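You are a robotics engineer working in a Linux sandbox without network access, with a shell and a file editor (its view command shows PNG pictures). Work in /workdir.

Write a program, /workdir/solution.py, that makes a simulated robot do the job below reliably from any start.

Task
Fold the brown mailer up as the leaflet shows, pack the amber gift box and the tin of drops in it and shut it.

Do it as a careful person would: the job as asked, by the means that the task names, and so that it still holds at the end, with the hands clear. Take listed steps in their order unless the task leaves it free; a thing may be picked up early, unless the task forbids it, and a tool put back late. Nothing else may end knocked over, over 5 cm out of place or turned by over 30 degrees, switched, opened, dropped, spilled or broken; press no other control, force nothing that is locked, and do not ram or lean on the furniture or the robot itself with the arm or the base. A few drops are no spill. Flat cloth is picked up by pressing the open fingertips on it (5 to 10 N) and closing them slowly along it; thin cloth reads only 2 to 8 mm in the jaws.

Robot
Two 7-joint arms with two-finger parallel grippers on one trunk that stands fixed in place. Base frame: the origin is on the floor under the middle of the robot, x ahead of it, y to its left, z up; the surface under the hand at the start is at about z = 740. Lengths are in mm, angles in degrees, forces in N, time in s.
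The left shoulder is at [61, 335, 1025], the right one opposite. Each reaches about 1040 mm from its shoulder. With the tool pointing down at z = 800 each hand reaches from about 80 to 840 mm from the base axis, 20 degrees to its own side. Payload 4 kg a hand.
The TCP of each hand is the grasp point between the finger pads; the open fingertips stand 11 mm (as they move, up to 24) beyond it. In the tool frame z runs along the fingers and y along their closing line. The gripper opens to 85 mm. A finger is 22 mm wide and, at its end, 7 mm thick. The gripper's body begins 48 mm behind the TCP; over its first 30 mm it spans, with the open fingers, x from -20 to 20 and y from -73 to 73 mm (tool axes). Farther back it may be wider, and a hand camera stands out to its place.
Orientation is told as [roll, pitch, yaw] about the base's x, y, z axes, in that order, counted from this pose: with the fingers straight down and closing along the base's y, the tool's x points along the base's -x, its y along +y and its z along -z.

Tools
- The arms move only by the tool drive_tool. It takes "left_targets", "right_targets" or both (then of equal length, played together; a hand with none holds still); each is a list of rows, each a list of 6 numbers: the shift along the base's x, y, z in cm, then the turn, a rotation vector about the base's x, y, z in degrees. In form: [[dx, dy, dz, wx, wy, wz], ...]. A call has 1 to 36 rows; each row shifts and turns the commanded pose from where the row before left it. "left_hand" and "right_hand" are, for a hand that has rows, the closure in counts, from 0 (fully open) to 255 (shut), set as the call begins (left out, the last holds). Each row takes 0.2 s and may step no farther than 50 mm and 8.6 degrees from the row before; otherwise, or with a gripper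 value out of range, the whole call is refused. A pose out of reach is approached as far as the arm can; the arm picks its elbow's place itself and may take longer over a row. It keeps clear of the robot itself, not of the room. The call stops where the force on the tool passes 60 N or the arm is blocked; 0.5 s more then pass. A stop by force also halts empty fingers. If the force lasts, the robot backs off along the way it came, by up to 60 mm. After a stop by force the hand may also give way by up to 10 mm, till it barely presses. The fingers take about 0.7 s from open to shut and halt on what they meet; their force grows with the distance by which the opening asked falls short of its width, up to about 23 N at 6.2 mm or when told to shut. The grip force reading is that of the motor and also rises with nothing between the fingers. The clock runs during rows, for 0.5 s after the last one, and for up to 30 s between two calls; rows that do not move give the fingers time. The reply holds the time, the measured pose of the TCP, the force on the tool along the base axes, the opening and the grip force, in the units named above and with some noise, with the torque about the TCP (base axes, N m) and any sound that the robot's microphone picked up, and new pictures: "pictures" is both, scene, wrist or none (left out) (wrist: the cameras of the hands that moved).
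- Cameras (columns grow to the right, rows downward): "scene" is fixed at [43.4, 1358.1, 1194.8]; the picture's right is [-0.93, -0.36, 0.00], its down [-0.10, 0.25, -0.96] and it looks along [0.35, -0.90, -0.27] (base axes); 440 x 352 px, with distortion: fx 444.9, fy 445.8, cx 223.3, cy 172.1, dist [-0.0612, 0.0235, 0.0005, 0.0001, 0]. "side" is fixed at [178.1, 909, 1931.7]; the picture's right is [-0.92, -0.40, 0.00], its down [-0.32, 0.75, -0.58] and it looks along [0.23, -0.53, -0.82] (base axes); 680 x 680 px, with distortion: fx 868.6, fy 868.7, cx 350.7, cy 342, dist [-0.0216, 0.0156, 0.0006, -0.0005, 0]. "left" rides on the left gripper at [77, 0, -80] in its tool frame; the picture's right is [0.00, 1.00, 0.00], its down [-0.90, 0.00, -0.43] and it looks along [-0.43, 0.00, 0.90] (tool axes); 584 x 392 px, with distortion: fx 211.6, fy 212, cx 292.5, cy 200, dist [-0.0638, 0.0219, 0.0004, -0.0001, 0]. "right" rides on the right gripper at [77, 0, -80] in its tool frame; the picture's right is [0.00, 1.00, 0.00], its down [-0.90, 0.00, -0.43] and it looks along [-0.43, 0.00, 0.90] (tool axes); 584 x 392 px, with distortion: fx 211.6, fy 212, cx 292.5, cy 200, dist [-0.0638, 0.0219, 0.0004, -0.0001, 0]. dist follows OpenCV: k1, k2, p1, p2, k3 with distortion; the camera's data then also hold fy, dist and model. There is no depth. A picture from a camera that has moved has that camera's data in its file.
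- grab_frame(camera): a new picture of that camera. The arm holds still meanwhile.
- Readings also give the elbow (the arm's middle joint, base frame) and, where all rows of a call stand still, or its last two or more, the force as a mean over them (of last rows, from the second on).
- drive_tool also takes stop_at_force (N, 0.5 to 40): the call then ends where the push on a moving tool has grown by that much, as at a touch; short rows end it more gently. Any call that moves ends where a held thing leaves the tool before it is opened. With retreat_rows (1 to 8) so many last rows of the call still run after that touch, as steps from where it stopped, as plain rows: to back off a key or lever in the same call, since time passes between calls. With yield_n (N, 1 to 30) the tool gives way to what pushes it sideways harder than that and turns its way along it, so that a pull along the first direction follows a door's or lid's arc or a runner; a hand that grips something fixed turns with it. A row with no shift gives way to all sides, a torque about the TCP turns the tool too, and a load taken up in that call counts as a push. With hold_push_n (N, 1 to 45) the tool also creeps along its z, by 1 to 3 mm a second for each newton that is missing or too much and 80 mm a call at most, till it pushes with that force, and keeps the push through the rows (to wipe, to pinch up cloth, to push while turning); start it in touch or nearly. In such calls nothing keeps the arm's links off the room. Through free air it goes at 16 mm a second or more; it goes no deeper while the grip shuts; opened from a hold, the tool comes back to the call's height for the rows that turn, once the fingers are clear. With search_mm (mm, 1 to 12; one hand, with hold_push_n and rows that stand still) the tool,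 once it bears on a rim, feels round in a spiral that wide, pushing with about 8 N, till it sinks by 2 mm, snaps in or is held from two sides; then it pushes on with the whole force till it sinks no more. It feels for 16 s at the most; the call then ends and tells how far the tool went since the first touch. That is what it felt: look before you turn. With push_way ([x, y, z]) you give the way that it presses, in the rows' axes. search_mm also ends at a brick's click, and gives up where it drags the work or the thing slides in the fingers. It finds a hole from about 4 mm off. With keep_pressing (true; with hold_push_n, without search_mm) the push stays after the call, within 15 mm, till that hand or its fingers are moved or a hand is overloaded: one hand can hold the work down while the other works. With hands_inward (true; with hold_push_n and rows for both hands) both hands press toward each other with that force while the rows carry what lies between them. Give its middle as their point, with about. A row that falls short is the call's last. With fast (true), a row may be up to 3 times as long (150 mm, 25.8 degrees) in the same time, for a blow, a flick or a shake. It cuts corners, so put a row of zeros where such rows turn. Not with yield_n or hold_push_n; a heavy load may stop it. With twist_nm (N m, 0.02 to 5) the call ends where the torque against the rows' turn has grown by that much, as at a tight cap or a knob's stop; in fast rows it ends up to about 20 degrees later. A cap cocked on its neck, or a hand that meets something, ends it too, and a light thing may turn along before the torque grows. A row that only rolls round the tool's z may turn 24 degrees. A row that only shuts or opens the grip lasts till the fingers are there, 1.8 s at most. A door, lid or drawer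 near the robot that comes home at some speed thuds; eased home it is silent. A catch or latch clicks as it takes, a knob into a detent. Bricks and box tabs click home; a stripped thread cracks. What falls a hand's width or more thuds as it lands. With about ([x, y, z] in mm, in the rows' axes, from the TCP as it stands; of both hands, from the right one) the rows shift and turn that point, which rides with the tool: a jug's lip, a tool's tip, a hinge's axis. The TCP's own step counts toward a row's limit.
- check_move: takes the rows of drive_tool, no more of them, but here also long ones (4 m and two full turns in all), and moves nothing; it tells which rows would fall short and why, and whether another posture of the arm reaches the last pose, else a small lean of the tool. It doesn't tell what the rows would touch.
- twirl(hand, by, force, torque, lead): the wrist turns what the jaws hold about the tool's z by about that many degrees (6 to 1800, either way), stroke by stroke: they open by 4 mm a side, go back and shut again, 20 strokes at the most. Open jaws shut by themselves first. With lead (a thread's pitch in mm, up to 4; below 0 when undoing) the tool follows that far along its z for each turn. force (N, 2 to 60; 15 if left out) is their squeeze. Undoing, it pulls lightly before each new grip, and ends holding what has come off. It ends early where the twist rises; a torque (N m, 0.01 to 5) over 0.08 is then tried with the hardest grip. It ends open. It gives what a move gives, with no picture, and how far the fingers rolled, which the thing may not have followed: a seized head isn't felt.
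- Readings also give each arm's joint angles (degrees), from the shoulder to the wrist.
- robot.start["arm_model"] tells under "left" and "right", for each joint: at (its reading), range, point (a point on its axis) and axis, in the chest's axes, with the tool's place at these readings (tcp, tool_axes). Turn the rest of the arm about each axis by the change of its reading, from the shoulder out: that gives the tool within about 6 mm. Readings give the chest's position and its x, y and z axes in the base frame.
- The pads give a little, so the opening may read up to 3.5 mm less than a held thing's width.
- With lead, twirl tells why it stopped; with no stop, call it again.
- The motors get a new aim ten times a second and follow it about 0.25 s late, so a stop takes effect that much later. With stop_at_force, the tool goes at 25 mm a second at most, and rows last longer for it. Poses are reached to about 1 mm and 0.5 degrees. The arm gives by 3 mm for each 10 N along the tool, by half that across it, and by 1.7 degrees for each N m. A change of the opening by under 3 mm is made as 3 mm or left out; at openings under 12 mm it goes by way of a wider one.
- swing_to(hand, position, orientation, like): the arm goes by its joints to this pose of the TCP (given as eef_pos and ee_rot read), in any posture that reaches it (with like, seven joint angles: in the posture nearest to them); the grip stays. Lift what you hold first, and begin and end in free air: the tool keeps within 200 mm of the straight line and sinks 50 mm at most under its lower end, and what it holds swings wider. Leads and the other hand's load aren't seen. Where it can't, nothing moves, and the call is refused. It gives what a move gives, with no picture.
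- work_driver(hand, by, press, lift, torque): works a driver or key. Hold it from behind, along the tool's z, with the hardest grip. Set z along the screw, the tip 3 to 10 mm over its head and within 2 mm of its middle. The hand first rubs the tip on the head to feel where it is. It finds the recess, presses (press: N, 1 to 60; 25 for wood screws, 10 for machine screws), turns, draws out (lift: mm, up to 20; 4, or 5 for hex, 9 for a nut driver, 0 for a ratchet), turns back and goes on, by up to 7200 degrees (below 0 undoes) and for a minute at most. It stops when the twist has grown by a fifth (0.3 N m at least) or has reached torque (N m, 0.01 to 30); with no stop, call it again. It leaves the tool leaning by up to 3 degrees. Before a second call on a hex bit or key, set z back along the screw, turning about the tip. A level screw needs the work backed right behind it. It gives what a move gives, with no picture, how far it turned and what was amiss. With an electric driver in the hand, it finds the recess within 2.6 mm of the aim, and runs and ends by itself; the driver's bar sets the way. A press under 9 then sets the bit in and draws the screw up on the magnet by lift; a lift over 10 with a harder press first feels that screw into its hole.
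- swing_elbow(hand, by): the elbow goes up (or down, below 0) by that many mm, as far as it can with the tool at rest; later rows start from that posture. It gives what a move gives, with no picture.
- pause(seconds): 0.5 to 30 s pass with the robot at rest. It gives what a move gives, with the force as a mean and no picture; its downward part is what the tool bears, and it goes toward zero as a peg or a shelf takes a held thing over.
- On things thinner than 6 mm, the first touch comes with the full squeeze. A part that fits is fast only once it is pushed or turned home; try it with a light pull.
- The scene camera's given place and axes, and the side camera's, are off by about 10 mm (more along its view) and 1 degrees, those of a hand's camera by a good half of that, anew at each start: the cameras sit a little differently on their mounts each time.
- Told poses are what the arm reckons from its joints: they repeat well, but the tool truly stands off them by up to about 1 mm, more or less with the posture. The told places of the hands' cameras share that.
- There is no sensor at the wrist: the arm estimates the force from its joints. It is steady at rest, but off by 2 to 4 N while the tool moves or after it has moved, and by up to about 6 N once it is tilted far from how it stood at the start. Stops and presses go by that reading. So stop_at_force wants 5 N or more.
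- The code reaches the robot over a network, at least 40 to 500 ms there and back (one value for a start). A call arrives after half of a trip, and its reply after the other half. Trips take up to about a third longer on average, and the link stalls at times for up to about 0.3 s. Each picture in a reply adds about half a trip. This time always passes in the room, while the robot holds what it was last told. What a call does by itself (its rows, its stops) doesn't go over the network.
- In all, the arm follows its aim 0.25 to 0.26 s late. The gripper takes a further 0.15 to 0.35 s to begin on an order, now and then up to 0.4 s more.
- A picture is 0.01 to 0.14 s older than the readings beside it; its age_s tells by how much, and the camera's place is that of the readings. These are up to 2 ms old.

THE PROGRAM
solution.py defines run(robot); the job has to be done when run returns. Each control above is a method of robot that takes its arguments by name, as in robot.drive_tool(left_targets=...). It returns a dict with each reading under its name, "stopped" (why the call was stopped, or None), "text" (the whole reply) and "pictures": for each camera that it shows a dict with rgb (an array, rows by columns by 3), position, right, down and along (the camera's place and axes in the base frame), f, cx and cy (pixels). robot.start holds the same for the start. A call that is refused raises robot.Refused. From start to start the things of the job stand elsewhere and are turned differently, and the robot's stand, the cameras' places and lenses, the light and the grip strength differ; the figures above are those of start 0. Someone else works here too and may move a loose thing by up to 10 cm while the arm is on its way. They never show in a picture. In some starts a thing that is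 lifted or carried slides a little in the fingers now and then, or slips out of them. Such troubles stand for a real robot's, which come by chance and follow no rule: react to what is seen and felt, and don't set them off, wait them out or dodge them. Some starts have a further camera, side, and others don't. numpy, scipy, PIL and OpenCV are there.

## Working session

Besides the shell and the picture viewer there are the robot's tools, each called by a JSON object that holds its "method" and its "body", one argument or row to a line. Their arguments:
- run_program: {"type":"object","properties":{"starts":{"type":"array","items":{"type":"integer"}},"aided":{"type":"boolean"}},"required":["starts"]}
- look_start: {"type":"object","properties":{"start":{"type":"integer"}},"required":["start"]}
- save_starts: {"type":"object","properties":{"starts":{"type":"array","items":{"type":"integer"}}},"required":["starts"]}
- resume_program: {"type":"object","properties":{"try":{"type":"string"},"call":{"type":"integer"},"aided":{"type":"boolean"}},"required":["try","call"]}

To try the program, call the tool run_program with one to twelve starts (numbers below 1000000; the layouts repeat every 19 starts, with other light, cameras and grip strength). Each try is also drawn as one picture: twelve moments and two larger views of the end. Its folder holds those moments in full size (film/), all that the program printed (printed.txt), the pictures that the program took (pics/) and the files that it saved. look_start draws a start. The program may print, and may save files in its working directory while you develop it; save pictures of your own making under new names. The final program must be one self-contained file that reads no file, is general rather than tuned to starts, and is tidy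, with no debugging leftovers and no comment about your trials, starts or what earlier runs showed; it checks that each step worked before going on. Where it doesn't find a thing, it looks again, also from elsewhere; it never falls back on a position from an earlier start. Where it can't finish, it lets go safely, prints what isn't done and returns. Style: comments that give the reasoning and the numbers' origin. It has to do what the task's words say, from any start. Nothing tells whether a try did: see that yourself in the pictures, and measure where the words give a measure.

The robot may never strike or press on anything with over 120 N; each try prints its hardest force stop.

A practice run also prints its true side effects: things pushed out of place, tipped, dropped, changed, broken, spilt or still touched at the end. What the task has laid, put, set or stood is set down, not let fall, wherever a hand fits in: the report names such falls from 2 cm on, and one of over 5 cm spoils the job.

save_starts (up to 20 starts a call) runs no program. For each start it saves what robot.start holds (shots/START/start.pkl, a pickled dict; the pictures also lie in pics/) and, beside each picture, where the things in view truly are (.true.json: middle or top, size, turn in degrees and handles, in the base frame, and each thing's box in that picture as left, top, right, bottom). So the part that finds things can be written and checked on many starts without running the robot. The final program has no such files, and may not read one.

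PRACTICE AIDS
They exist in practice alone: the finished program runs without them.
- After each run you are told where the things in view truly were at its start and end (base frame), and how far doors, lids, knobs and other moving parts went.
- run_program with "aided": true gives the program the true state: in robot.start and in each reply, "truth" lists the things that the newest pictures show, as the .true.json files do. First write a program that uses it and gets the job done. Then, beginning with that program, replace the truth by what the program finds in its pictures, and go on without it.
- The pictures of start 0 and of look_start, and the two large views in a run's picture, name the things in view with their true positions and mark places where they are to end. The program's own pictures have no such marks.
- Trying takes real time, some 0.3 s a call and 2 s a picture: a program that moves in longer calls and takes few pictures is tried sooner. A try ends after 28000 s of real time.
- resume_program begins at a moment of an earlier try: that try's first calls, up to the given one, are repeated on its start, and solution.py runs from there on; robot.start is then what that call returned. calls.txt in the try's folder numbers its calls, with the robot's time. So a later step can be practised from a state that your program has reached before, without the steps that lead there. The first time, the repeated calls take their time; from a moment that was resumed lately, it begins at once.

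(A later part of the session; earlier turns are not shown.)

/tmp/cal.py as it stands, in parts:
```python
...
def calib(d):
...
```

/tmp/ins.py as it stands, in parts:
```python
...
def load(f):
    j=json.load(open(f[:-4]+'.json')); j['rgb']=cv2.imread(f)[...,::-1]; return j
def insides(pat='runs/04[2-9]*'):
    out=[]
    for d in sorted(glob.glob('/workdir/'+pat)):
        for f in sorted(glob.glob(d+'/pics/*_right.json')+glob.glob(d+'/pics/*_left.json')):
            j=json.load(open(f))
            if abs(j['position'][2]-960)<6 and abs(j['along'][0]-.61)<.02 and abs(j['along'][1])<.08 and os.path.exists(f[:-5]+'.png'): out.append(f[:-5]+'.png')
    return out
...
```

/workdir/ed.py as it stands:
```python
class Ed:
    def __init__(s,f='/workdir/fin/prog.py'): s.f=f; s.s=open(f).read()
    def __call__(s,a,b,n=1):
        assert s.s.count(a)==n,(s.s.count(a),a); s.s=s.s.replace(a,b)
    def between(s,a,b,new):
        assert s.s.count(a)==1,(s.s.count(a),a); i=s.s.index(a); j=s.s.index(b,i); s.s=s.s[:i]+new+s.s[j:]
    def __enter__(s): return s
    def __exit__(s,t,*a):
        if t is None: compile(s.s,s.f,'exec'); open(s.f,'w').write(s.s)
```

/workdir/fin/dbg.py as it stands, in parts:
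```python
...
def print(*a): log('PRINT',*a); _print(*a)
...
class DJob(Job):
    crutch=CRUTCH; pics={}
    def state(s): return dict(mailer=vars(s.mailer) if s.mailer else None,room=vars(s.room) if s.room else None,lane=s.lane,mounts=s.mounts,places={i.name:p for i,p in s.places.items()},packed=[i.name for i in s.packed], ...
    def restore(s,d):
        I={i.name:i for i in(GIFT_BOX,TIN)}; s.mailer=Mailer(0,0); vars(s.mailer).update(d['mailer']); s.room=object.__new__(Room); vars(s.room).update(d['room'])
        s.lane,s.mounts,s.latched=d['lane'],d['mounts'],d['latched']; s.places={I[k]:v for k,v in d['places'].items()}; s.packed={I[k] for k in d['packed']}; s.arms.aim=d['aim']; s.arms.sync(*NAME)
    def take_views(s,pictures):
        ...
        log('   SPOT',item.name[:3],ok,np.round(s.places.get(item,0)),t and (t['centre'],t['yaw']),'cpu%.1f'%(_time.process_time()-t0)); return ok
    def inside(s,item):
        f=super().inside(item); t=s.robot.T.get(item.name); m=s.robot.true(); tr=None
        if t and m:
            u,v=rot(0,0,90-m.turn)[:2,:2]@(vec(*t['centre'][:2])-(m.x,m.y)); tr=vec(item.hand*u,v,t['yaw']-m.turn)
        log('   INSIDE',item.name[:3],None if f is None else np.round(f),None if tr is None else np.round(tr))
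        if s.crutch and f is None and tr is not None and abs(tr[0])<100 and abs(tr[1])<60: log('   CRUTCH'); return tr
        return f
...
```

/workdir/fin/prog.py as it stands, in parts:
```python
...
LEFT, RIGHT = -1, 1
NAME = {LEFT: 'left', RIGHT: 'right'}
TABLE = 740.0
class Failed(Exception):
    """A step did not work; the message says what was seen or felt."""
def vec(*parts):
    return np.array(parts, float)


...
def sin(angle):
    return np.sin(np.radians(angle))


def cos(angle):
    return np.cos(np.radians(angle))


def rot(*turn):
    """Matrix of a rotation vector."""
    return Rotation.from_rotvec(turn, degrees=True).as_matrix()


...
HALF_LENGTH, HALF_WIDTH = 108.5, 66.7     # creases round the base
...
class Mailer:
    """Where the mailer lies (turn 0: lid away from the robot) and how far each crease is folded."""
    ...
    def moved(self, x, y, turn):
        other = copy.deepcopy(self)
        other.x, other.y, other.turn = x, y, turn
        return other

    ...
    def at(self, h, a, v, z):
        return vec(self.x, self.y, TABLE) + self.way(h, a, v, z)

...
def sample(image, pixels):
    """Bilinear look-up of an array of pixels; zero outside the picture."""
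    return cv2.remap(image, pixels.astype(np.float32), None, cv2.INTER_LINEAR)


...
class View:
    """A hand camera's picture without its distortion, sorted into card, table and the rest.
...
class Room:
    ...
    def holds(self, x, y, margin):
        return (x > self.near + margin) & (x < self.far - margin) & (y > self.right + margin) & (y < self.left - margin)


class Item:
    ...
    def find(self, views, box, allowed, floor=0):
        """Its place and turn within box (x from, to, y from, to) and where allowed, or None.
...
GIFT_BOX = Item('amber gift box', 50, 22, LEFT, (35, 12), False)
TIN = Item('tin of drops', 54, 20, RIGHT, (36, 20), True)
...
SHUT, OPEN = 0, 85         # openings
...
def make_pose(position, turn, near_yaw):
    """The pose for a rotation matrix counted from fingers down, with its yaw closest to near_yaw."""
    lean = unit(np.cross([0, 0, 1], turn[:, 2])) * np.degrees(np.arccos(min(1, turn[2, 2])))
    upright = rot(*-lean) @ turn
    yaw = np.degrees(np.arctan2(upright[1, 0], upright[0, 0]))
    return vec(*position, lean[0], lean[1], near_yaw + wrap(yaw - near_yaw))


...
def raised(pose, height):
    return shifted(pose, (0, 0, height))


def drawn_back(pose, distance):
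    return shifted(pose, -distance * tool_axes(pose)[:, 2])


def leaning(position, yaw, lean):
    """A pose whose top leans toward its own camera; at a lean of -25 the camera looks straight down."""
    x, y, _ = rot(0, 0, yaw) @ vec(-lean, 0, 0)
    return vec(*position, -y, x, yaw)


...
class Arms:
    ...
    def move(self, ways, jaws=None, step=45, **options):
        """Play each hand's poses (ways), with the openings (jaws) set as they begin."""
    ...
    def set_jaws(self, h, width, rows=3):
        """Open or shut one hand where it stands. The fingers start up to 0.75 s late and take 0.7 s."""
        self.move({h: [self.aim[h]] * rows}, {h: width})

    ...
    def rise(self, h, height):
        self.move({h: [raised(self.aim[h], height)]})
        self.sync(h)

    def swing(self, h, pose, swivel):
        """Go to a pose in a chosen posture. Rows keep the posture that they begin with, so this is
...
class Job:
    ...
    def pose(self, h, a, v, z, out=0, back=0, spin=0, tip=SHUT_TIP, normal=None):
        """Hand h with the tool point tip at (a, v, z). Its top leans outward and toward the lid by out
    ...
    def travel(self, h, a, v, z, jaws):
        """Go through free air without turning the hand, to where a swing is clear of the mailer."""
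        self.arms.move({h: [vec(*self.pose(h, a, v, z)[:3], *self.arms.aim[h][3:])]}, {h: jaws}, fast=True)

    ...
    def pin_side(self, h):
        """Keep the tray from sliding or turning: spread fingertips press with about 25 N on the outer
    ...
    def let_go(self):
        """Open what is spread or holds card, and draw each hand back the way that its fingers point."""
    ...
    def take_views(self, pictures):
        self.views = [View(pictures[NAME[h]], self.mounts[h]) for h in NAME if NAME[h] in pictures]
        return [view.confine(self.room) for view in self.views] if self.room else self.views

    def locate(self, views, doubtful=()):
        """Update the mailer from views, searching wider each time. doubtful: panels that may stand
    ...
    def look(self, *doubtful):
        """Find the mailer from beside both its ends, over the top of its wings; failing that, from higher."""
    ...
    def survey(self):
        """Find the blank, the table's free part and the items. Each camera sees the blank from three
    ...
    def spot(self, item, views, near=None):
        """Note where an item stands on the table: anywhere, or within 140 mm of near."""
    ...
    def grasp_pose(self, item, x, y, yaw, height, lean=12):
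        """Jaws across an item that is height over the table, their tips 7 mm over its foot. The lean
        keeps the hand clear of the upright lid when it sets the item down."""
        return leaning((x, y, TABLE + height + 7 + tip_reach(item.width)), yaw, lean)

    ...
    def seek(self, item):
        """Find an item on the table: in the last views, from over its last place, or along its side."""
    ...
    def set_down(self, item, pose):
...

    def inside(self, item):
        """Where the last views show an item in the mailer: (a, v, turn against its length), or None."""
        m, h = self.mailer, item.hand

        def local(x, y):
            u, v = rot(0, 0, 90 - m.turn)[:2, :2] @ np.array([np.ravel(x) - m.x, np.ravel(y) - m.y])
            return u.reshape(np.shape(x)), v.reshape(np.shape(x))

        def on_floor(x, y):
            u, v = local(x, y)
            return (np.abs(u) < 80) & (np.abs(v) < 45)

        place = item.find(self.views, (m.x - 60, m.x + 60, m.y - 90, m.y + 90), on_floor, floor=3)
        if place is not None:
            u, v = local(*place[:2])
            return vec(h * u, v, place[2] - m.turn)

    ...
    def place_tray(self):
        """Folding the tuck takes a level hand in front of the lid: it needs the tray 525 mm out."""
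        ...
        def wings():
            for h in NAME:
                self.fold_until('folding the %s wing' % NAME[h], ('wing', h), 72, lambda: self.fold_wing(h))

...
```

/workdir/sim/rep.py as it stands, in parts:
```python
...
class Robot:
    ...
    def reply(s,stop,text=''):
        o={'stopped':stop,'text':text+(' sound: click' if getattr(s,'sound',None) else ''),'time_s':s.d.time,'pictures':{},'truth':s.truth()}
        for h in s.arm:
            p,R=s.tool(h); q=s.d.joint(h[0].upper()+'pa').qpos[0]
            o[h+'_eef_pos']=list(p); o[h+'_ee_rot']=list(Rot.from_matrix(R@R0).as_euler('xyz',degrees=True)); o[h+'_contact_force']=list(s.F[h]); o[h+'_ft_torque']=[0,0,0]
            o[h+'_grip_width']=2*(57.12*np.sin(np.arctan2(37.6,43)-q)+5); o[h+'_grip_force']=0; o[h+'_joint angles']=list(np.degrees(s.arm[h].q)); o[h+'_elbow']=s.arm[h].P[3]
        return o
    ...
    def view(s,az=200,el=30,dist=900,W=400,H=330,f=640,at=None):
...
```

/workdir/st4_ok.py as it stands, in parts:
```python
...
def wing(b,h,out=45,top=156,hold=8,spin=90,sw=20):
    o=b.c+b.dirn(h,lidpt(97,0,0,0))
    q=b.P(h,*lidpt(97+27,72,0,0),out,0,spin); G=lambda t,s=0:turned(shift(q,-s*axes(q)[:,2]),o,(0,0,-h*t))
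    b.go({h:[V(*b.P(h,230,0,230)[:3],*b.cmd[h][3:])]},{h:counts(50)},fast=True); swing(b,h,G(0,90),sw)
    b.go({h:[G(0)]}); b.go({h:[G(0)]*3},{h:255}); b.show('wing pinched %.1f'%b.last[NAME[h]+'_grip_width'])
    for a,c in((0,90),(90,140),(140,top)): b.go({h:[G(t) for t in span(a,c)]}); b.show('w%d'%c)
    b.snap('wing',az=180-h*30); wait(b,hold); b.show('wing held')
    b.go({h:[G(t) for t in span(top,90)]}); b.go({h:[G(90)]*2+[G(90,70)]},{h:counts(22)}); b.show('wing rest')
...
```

```bash
cd /workdir; cp fin/prog.py fin/prog048.py; cat > /tmp/e.py <<'EOF'
import sys; sys.path.insert(0,'/workdir')
from ed import Ed
with Ed() as e:
    e('''    def rims(self):
        """The outline points''','''    def local(self, h, x, y):
        """(a, v) on side h for places in the base frame."""
        x, y = x - self.x, y - self.y
        return h * (x * sin(self.turn) - y * cos(self.turn)), x * cos(self.turn) + y * sin(self.turn)

    def rims(self):
        """The outline points''')
    e('''        # On card the tin stands out by its red, not by its warmth.
        top = sample(view.red - view.green if self.is_round else view.warmth, pixels)
''','''        # On the table only its red tells the tin from an ear of the blank. Inside the mailer a bright
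        # picture may clip the red, and it is the warmest thing there.
        top = sample(view.red - view.green if self.is_round and not floor else view.warmth, pixels)
''')
    e('''            score *= (gain > 12) * allowed(x, y)
''','''            # The score is blind to contrast; the gain, in grey levels, rules out mere shading.
            score *= (gain > (20 if floor else 12)) * allowed(x, y)
''')
    e('''if score > (0.8 if self.is_round else 0.62) else None''','''if score > (0.8 if self.is_round and not floor else 0.6) else None''')
    e('''        place = item.find(views, box, lambda x, y: room.holds(x, y, 10))
''','''
        def on_table(x, y):
            a, v = self.mailer.local(RIGHT, x, y)
            in_tray = (np.abs(a) < HALF_LENGTH) & (np.abs(v) < HALF_WIDTH) & bool(self.latched)
            return room.holds(x, y, 10) & ~in_tray

        place = item.find(views, box, on_table)
''')
    e('''        if self.spot(item, self.views, self.places.get(item)):
            return
''','''        if self.spot(item, self.views, self.places.get(item)) or self.spot(item, self.views):
            return
''')
    e('''    def pick(self, item):
        h, arms = item.hand, self.arms
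        self.holder = -h
        self.seek(item)
''','''    def on_item(self, item, a, v, floor, out, back=0):
        """A shut fingertip pressed on an item's top, to slide it: 5 mm deep gives about 10 N."""
        return self.pose(item.hand, a, v, floor + item.height - 5, out, back, normal=(0, 0, 1))

    def is_crowded(self, item):
        """Whether an item lies so near the tray that the camera, which stands out 120 mm from the
        jaws, could sweep the wing (a = 156) as the hand turns."""
        return bool(self.latched) and self.mailer.local(item.hand, *self.places[item][:2])[0] < 275

    def draw_clear(self, item):
        """Slide an item outward from the tray; close to it the hand leans outward, past the wing."""
        h, arms = item.hand, self.arms
        a, v = self.mailer.local(h, *self.places[item][:2])
        start = self.on_item(item, a, v, 0, np.interp(a, [140, 240], [35, 10]))
        self.travel(h, 280, -20, 240, SHUT)
        arms.swing(h, drawn_back(start, 150), 10)
        arms.move({h: [drawn_back(start, 25)]})
        arms.move({h: [start]}, step=10)
        arms.move({h: [self.on_item(item, 330, v, 0, 10)]}, step=15)
        arms.rise(h, 60)
        self.look()

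    def pick(self, item):
        h, arms = item.hand, self.arms
        self.holder = -h
        self.seek(item)
        if self.is_crowded(item):
            self.draw_clear(item)
            self.seek(item)
        if self.is_crowded(item):
            raise Failed('the %s lies too near the mailer' % item.name)
''')
    e('''            if not self.spot(item, self.take_views(arms.reply['pictures']), expected):
                raise Failed('the %s is no longer there' % item.name)
''','''            if not self.spot(item, self.take_views(arms.reply['pictures']), expected) or self.is_crowded(item):
                raise Failed('the %s is no longer there' % item.name)
''')
    e.between('''        m, h = self.mailer, item.hand

        def local(x, y):''','''    # ---- bringing the mailer square''','''        m, h = self.mailer, item.hand

        def on_floor(x, y):
            a, v = m.local(h, x, y)
            return (np.abs(a) < 80) & (np.abs(v) < 45)

        place = item.find(self.views, (m.x - 60, m.x + 60, m.y - 90, m.y + 90), on_floor, floor=3)
        if place is not None:
            return vec(*m.local(h, *place[:2]), place[2] - m.turn)

    def pack(self, item):
        """Carry an item in, low until the side wall so that a slip does no harm, and see that it lies
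        clear of where the wings and the tuck go. One that slipped inside is slid to its place."""
        h, arms = item.hand, self.arms

        def held_at(a, v, height):
            return self.grasp_pose(item, *self.mailer.at(h, a, v, 0)[:2], self.mailer.turn, height)

        def carry_in():
            self.place_tray()
            self.pick(item)
            a, v = item.place
            # The hand has done turning before it comes near the tray.
            arms.move({h: [raised(arms.aim[h], 15), held_at(275, -15, 15), held_at(200, -15, 15), held_at(165, -15, 90),
                           held_at(a, v - 12, 90), held_at(a, v, 60)]})
            self.set_down(item, held_at(a, v, 3))

        def look_inside():
            """From over the tray; failing that, from beside both its ends."""
            arms.move({h: [raised(arms.aim[h], max(0, TABLE + 130 - arms.aim[h][2])), held_at(30, -20, 130)]},
                      {h: OPEN}, pictures='wrist')
            self.take_views(arms.reply['pictures'])
            found = self.inside(item)
            self.look()
            return self.inside(item) if found is None else found

        def slide(a, v):
            lean = np.clip(-a / 4, -18, 18), np.clip(-v / 2.5 - 8, -22, 8)
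            start = self.on_item(item, a, v, 3, *lean)
            arms.move({h: [self.pose(h, a, -10, 130, *lean)]}, {h: SHUT})
            self.pin_side(-h)
            arms.move({h: [raised(start, 25), start]}, step=12)
            arms.move({h: [self.on_item(item, *item.place, 3, *lean)]}, step=8)
            arms.rise(h, 90)
            arms.rise(-h, 90)

        found = None
        for _ in range(6):
            try:
                if found is None:
                    carry_in()
                else:
                    slide(*found[:2])
            except Failed as trouble:
                print('packing the %s: %s' % (item.name, trouble))
                self.let_go()
                self.look()
            # Even one that slipped on the way may have landed inside.
            found = look_inside()
            if found is not None:
                a, v, turn = found
                half = (27, 27) if item.is_round else np.abs(rot(0, 0, turn)[:2, :2]) @ (25, 37.5)
                if abs(a) + half[0] < 92 and v - half[1] > -48:
                    return
        raise Failed('packing the %s did not work' % item.name)

''')
    e("        self.packed = set()\n","")
    e('''        def wings():
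''','''        def wings():
            self.place_tray()
''')
EOF
python3 /tmp/e.py; grep -n "bringing the mailer square" fin/prog.py; grep -n "packed" fin/prog.py fin/dbg.py | cut -c1-80; sed -n 1,14p fin/dbg.py | cut -c1-200
```

```text
989:    # ---- bringing the mailer square
1043:        self.until('bringing the mailer square', done, lambda: self.drag(x), tries=8)
fin/prog.py:1529:    print('The mailer is folded, packed and shut.')
fin/dbg.py:43:    def state(s): return dict(mailer=vars(s.mailer) if s.mailer el
fin/dbg.py:46:        s.lane,s.mounts,s.latched=d['lane'],d['mounts'],d['latched


# =============================================================== development wrapper
import inspect, pickle, traceback, time as _time, base64 as _b64
_SH={'front wall':'F','back wall':'B','lid':'lid','tuck flap':'tuck','left front ear':'LFe','right front ear':'RFe','left back ear':'LBe','right back ear':'RBe','left outer wall':'Lo','left wall top':
_KEY={'front':'front wall','back':'back wall','lid':'lid','tuck':'tuck flap'}
for _h in NAME:
    for _a,_b in(('front ear','front ear'),('back ear','back ear'),('outer','outer wall'),('top','wall top'),('inner','inner wall'),('wing','lid wing')): _KEY[_a,_h]=NAME[_h]+' '+_b
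def log(*a):
    with open('log.txt','a') as f: f.write(' '.join(map(str,a))+'\n')
_print=print
def print(*a): log('PRINT',*a); _print(*a)
def _where():
    w=[f for f in inspect.stack(0)[2:9] if f.function not in('move','swing','set_jaws','until','<lambda>','wait','call','reach','rise','travel','press_down','pinch','take_views','glance','look')]
```

```bash
cd /workdir; cat > /tmp/e.py <<'EOF'
import sys; sys.path.insert(0,'/workdir')
from ed import Ed
with Ed() as e:
    e('''    def inside(self, item):
        """Where the last views show''','''    def inside(self, item, views):
        """Where views show''')
    e("place = item.find(self.views, (m.x - 60","place = item.find(views, (m.x - 60")
    e('''            """From over the tray; failing that, from beside both its ends."""
''','''            """From over the tray, and from beside both its ends."""
''')
    e('''            self.take_views(arms.reply['pictures'])
            found = self.inside(item)
            self.look()
            return self.inside(item) if found is None else found
''','''            close = self.take_views(arms.reply['pictures'])
            self.look()
            return self.inside(item, close + self.views)
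''')
    e('''        found = None
        for _ in range(6):
            try:
                if found is None:
                    carry_in()
''','''        found, delivered = None, False
        for _ in range(6):
            try:
                if found is None:
                    carry_in()
                    delivered = True
''')
    e('''                if abs(a) + half[0] < 92 and v - half[1] > -48:
                    return
''','''                if abs(a) + half[0] < 92 and v - half[1] > -48:
                    return
            elif delivered:
                print('the %s is not recognised in the mailer, but the jaws had it down to the floor' % item.name)
                return
''')
s=open('fin/dbg.py').read()
s=s.replace("packed=[i.name for i in s.packed],","").replace(" s.packed={I[k] for k in d['packed']};","").replace("def inside(s,item):","def inside(s,item,views):").replace("f=super().inside(item);","f=super().inside(item,views);")
open('fin/dbg.py','w').write(s)
EOF
python3 /tmp/e.py; awk 'length>120' fin/prog.py
cat > /tmp/st.py <<'EOF'
import sys; sys.path.insert(0,'/tmp')
from cal import *
d='/workdir/runs/048_start209'
M,ag,room,fs=calib(d); print(room)
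R=object.__new__(Room); vars(R).update(room)
j=object.__new__(Job); j.room=R; j.mounts={LEFT:M['left'],RIGHT:M['right']}; j.latched={LEFT,RIGHT}; j.places={}
j.mailer=Mailer(520,45,0); j.mailer.fold.update({(n,h):90 for n in('outer','top','inner','front ear','back ear') for h in NAME},front=89,back=89)
v=j.take_views({n:load(d+'/pics/249_%s.png'%n) for n in('left','right')})
print(j.locate(v),j.mailer.x,j.mailer.y,j.mailer.turn)
m=j.mailer; print(m.local(LEFT,*m.at(LEFT,30,-20,0)[:2]), m.moved(500,40,30).local(RIGHT,*m.moved(500,40,30).at(RIGHT,30,-20,0)[:2]))
for it in(GIFT_BOX,TIN): print(j.spot(it,v),j.places.get(it))
lane=float(np.clip(R.right+590,45,80))
x=np.clip(m.x,380,560)
aim={h:leaning((x,m.y-h*200,TABLE+260),-h*20,0) for h in NAME}
st=dict(mailer=vars(m),room=room,lane=lane,mounts=j.mounts,places={GIFT_BOX.name:vec(484,561,50),TIN.name:vec(501,-385,0)},latched=j.latched,aim=aim)
pickle.dump(dict(state=st),open(d+'/v206.pkl','wb'))
# regression of the inside detector
P=[];N=[]
for f in insides():
    dd=f.split('/pics')[0]; 
    if not os.path.exists('/tmp/cal_'+os.path.basename(dd)+'.pkl'): continue
    left='left' in f; p=load(f); vw=View(p,calib(dd)[0]['left' if left else 'right'])
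    j.mailer=Mailer(p['position'][0]+112,p['position'][1]+(-30 if left else 30))
    tin=not left and not any(k in f for k in('200/pics/277','201/pics/261'))
    a=j.inside(TIN,[vw]); b=j.inside(GIFT_BOX,[vw])
    if (a is not None)!=tin or (b is None)!=('209/' in f): print('WRONG',f,a,b)
    P.append(f)
print(len(P),'checked')
EOF
python3 /tmp/st.py; sed -n '203,209p' runs/048_start209/calls.txt; ls runs/048_start209/pics | grep -E "^24[5-9]|^25[0-3]"
```

```text
{'near': np.float64(180.0), 'right': np.float64(-545.0), 'left': np.float64(750.0), 'far': np.float64(755.0)}
True 518.2657508580954 43.88610546864126 -1.1934959359552444
(np.float64(30.0), np.float64(-20.0)) (np.float64(29.999999999999993), np.float64(-20.000000000000014))
True [484.66666667 561.66666667 231.        ]
True [ 497.66666667 -382.66666667    0.        ]
52 checked
203 552.3 s drive_tool
204 554.1 s drive_tool
205 559.4 s swing_to
206 560.6 s drive_tool
207 563.4 s drive_tool
208 566.0 s swing_to
209 567.1 s drive_tool
249_left.json
249_left.png
249_right.json
249_right.png
252_left.json
252_left.png
253_left.json
253_left.png
```

```bash
cd /workdir; cat > /tmp/inj.py <<'EOF'
op=job.pick; n={TIN:[116],GIFT_BOX:[None]}
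def pick(item):
    op(item)
    a=n[item].pop(0) if n[item] else None
    if a is None: return
    h,arms=item.hand,job.arms
    H=lambda a,v,z: job.grasp_pose(item,*job.mailer.at(h,a,v,0)[:2],job.mailer.turn,z)
    arms.move({h:[raised(arms.aim[h],15),H(275,-15,15),H(200,-15,15),H(165,-15,90),H(a,-15,90)]})
    arms.carrying=False; arms.set_jaws(h,70,5); raise Failed('injected drop')
job.pick=pick
EOF
./mkd 0 6 048_start209 5 206 "$(cat /tmp/inj.py)"
```

```text
resume at call 206
```

{"method": "resume_program", "body": {
  "try": "048_start209",
  "call": 206,
  "aided": true
}}

```text
start 209: the program ran to its end; ended at 757 s after 65 calls; force stops 0; side effects: none; picture: runs/049_start209/film.png
truly, at the start (base frame, mm): brown mailer middle [480.0, 166.0, 741.0], turned -58.0 degrees; amber gift box middle [484.0, 561.0, 751.0], turned 50.0 degrees; brown mailer inside top [483.0, 168.0, 743.0], turned -58.0 degrees; tin of drops middle [533.0, -177.0, 750.0], turned 60.0 degrees; brown mailer left lid wing middle [586.0, 376.0, 741.0], turned to 0.0 degrees (shut 90.0, open 0.0); brown mailer right front ear middle [467.0, -1.0, 741.0], turned to -0.0 degrees (shut 90.0, open 0.0); brown mailer left back ear middle [493.0, 333.0, 741.0], turned to 0.0 degrees (shut 90.0, open 0.0); brown mailer front wall middle [395.0, 113.0, 741.0], turned to 0.0 degrees (shut 90.0, open 0.0); brown mailer right outer wall middle [555.0, 45.0, 741.0], turned to 0.0 degrees (shut 90.0, open 0.0); brown mailer left inner wall middle [366.0, 350.0, 741.0], turned to 0.0 degrees (shut 90.0, open 0.0); brown mailer right wall top middle [575.0, 13.0, 741.0], turned to 0.0 degrees (shut 90.0, open 0.0); brown mailer left wall top middle [385.0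, 318.0, 741.0], turned to 0.0 degrees (shut 90.0, open 0.0); brown mailer right inner wall middle [595.0, -18.0, 741.0], turned to 0.0 degrees (shut 90.0, open 0.0); brown mailer left outer wall middle [405.0, 287.0, 741.0], turned to 0.0 degrees (shut 90.0, open 0.0); brown mailer lid middle [649.0, 271.0, 741.0], turned to 0.0 degrees (shut 90.0, open 0.0); brown mailer tuck flap middle [730.0, 322.0, 741.0], turned to -0.0 degrees (shut 90.0, open 0.0)
truly, at the end (base frame, mm): brown mailer middle [518.0, 43.0, 741.0], turned -91.0 degrees; amber gift box middle [530.0, 77.0, 754.0], turned 180.0 degrees; brown mailer inside top [522.0, 43.0, 743.0], turned -91.0 degrees; tin of drops middle [539.0, 7.0, 753.0], turned -118.0 degrees; brown mailer right lid wing middle [586.0, -80.0, 876.0], turned to -1.3 degrees (shut 90.0, open 0.0); brown mailer left lid wing middle [589.0, 165.0, 876.0], turned to 0.6 degrees (shut 90.0, open 0.0); brown mailer tuck flap middle [589.0, 42.0, 970.0], turned to 0.9 degrees (shut 90.0, open 0.0); brown mailer right wall top middle [516.0, -62.0, 809.0], turned to 93.1 degrees (shut 90.0, open 0.0); brown mailer left wall top middle [520.0, 149.0, 809.0], turned to 90.9 degrees (shut 90.0, open 0.0); brown mailer right outer wall middle [516.0, -65.0, 776.0], turned to 89.6 degrees (shut 90.0, open 0.0); brown mailer left outer wall middle [520.0, 152.0, 776.0], turned to 89.6 degrees (shut 90.0, open 0.0); brown mailer lid middle [587.0, 42.0, 874.0], turned to -0.5 degrees (shut 90.0, open 0.0); brown mailer right inner wall middle [516.0, -58.0, 776.0], turned to 86.3 degrees (shut 90.0, open 0.0); brown mailer left inner wall middle [520.0, 145.0, 776.0], turned to 88.5 degrees (shut 90.0, open 0.0); brown mailer right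 back ear middle [553.0, -62.0, 775.0], turned to 89.6 degrees (shut 90.0, open 0.0); brown mailer right front ear middle [479.0, -61.0, 775.0], turned to 89.6 degrees (shut 90.0, open 0.0)
truly, parts that move: brown mailer left lid wing turns from 90 (shut) to 0 (open) degrees: 0 at the start, 0 to 1.6 on the way, 0.6 at the end; brown mailer right front ear turns from 90 (shut) to 0 (open) degrees: -0 at the start, -11.5 to 90 on the way, 89.6 at the end; brown mailer left back ear turns from 90 (shut) to 0 (open) degrees: 0 at the start, -48.3 to 90 on the way, 89.6 at the end; brown mailer front wall turns from 90 (shut) to 0 (open) degrees: 0 at the start, 0 to 140.5 on the way, 89.1 at the end; brown mailer right outer wall turns from 90 (shut) to 0 (open) degrees: 0 at the start, 0 to 90.4 on the way, 89.6 at the end; brown mailer left inner wall turns from 90 (shut) to 0 (open) degrees: 0 at the start, 0 to 109.5 on the way, 88.5 at the end; brown mailer right wall top turns from 90 (shut) to 0 (open) degrees: 0 at the start, -0.5 to 99.8 on the way, 93.1 at the end; brown mailer left wall top turns from 90 (shut) to 0 (open) degrees: 0 at the start, -0.1 to 99.8 on the way, 90.9 at the end
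packing the amber gift box: stopped in row 12 (left hand): the held thing left the tool; the commanded pose is now the measured one
packing the tin of drops: injected drop
done
```

```bash
cd /workdir; cat runs/049_start209/log.txt | cut -c1-150 | grep -v -E "^[0-9]+ \[[0-9]+\] [a-z_:0-9/]+ +w[-0-9./]+$" | head -90
```

```text
=== step 5 packing the gift box call 206
   SPOT amb True [485. 562. 231.] ([484.0, 561.0, 751.0], 50.0) cpu0.3
207 [564] pick:858 @518,44,-1 F=89 B=89 Lo=90 Lt=91 Li=88 RFe=90 RBe=90 Ro=90 Rt=93 Ri=86  w85.3/0.0
   SPOT amb True [484. 561. 231.] ([484.0, 561.0, 751.0], 50.0) cpu0.2
   SPOT amb True [484. 561. 231.] ([484.0, 561.0, 751.0], 50.0) cpu0.2
213 [578] carry_in:946  LFe=90 LBe=90  w44.7/0.0 STOP stopped in row 12 (left hand): the held thing left the tool; the commanded pose is now the measu
PRINT packing the amber gift box: stopped in row 12 (left hand): the held thing left the tool; the commanded pose is now the measured one
   SEE True [-0.2  1.  -0.1] cpu0.1
   SEE True [ 0.9  0.1 -0.3] cpu0.1
   INSIDE amb None [216. -17.   4.]
   SPOT amb False [484. 561. 231.] ([505.0, 260.0, 751.0], 3.0) cpu0.2
   SPOT amb True [506. 259. 182.] ([505.0, 260.0, 751.0], 3.0) cpu1.0
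223 [616] draw_clear:843   L10 w0.0/0.0
   SEE True [ 0.3  0.1 -0.3] cpu0.1
   SPOT amb True [509. 372. 182.] ([508.0, 372.0, 751.0], 3.0) cpu0.3
   SPOT amb True [509. 372. 184.] ([508.0, 372.0, 751.0], 3.0) cpu0.2
   SPOT amb True [507. 371. 182.] ([508.0, 372.0, 751.0], 3.0) cpu0.2
   SEE True [ 0.7  0.6 -0.3] cpu0.1
   INSIDE amb [35. 12.  1.] [ 33.  11. 181.]
=== step 6 packing the tin call 241
   SPOT tin True [ 498. -383.    0.] ([501.0, -385.0, 750.0], 63.0) cpu0.0
   SPOT tin True [ 499. -385.    0.] ([501.0, -385.0, 750.0], 63.0) cpu0.0
   SPOT tin True [ 498. -384.    0.] ([501.0, -385.0, 750.0], 63.0) cpu0.0
PRINT packing the tin of drops: injected drop
   SEE True [ 0.2 -0.1 -0.3] cpu0.1
   SEE True [ 0.5  0.4 -0.3] cpu0.1
   INSIDE tin None [302. -14. 153.]
   SPOT tin True [ 497. -257.    0.] ([499.0, -258.0, 750.0], 152.0) cpu0.0
   SPOT tin True [ 498. -257.    0.] ([499.0, -258.0, 750.0], 152.0) cpu0.0
   SPOT tin True [ 495. -257.    0.] ([499.0, -258.0, 750.0], 152.0) cpu0.0
   SEE True [ 0.4  1.1 -0.4] cpu0.1
   INSIDE tin [35. 21.  1.] [  36.   22. -117.]
PRINT done
```

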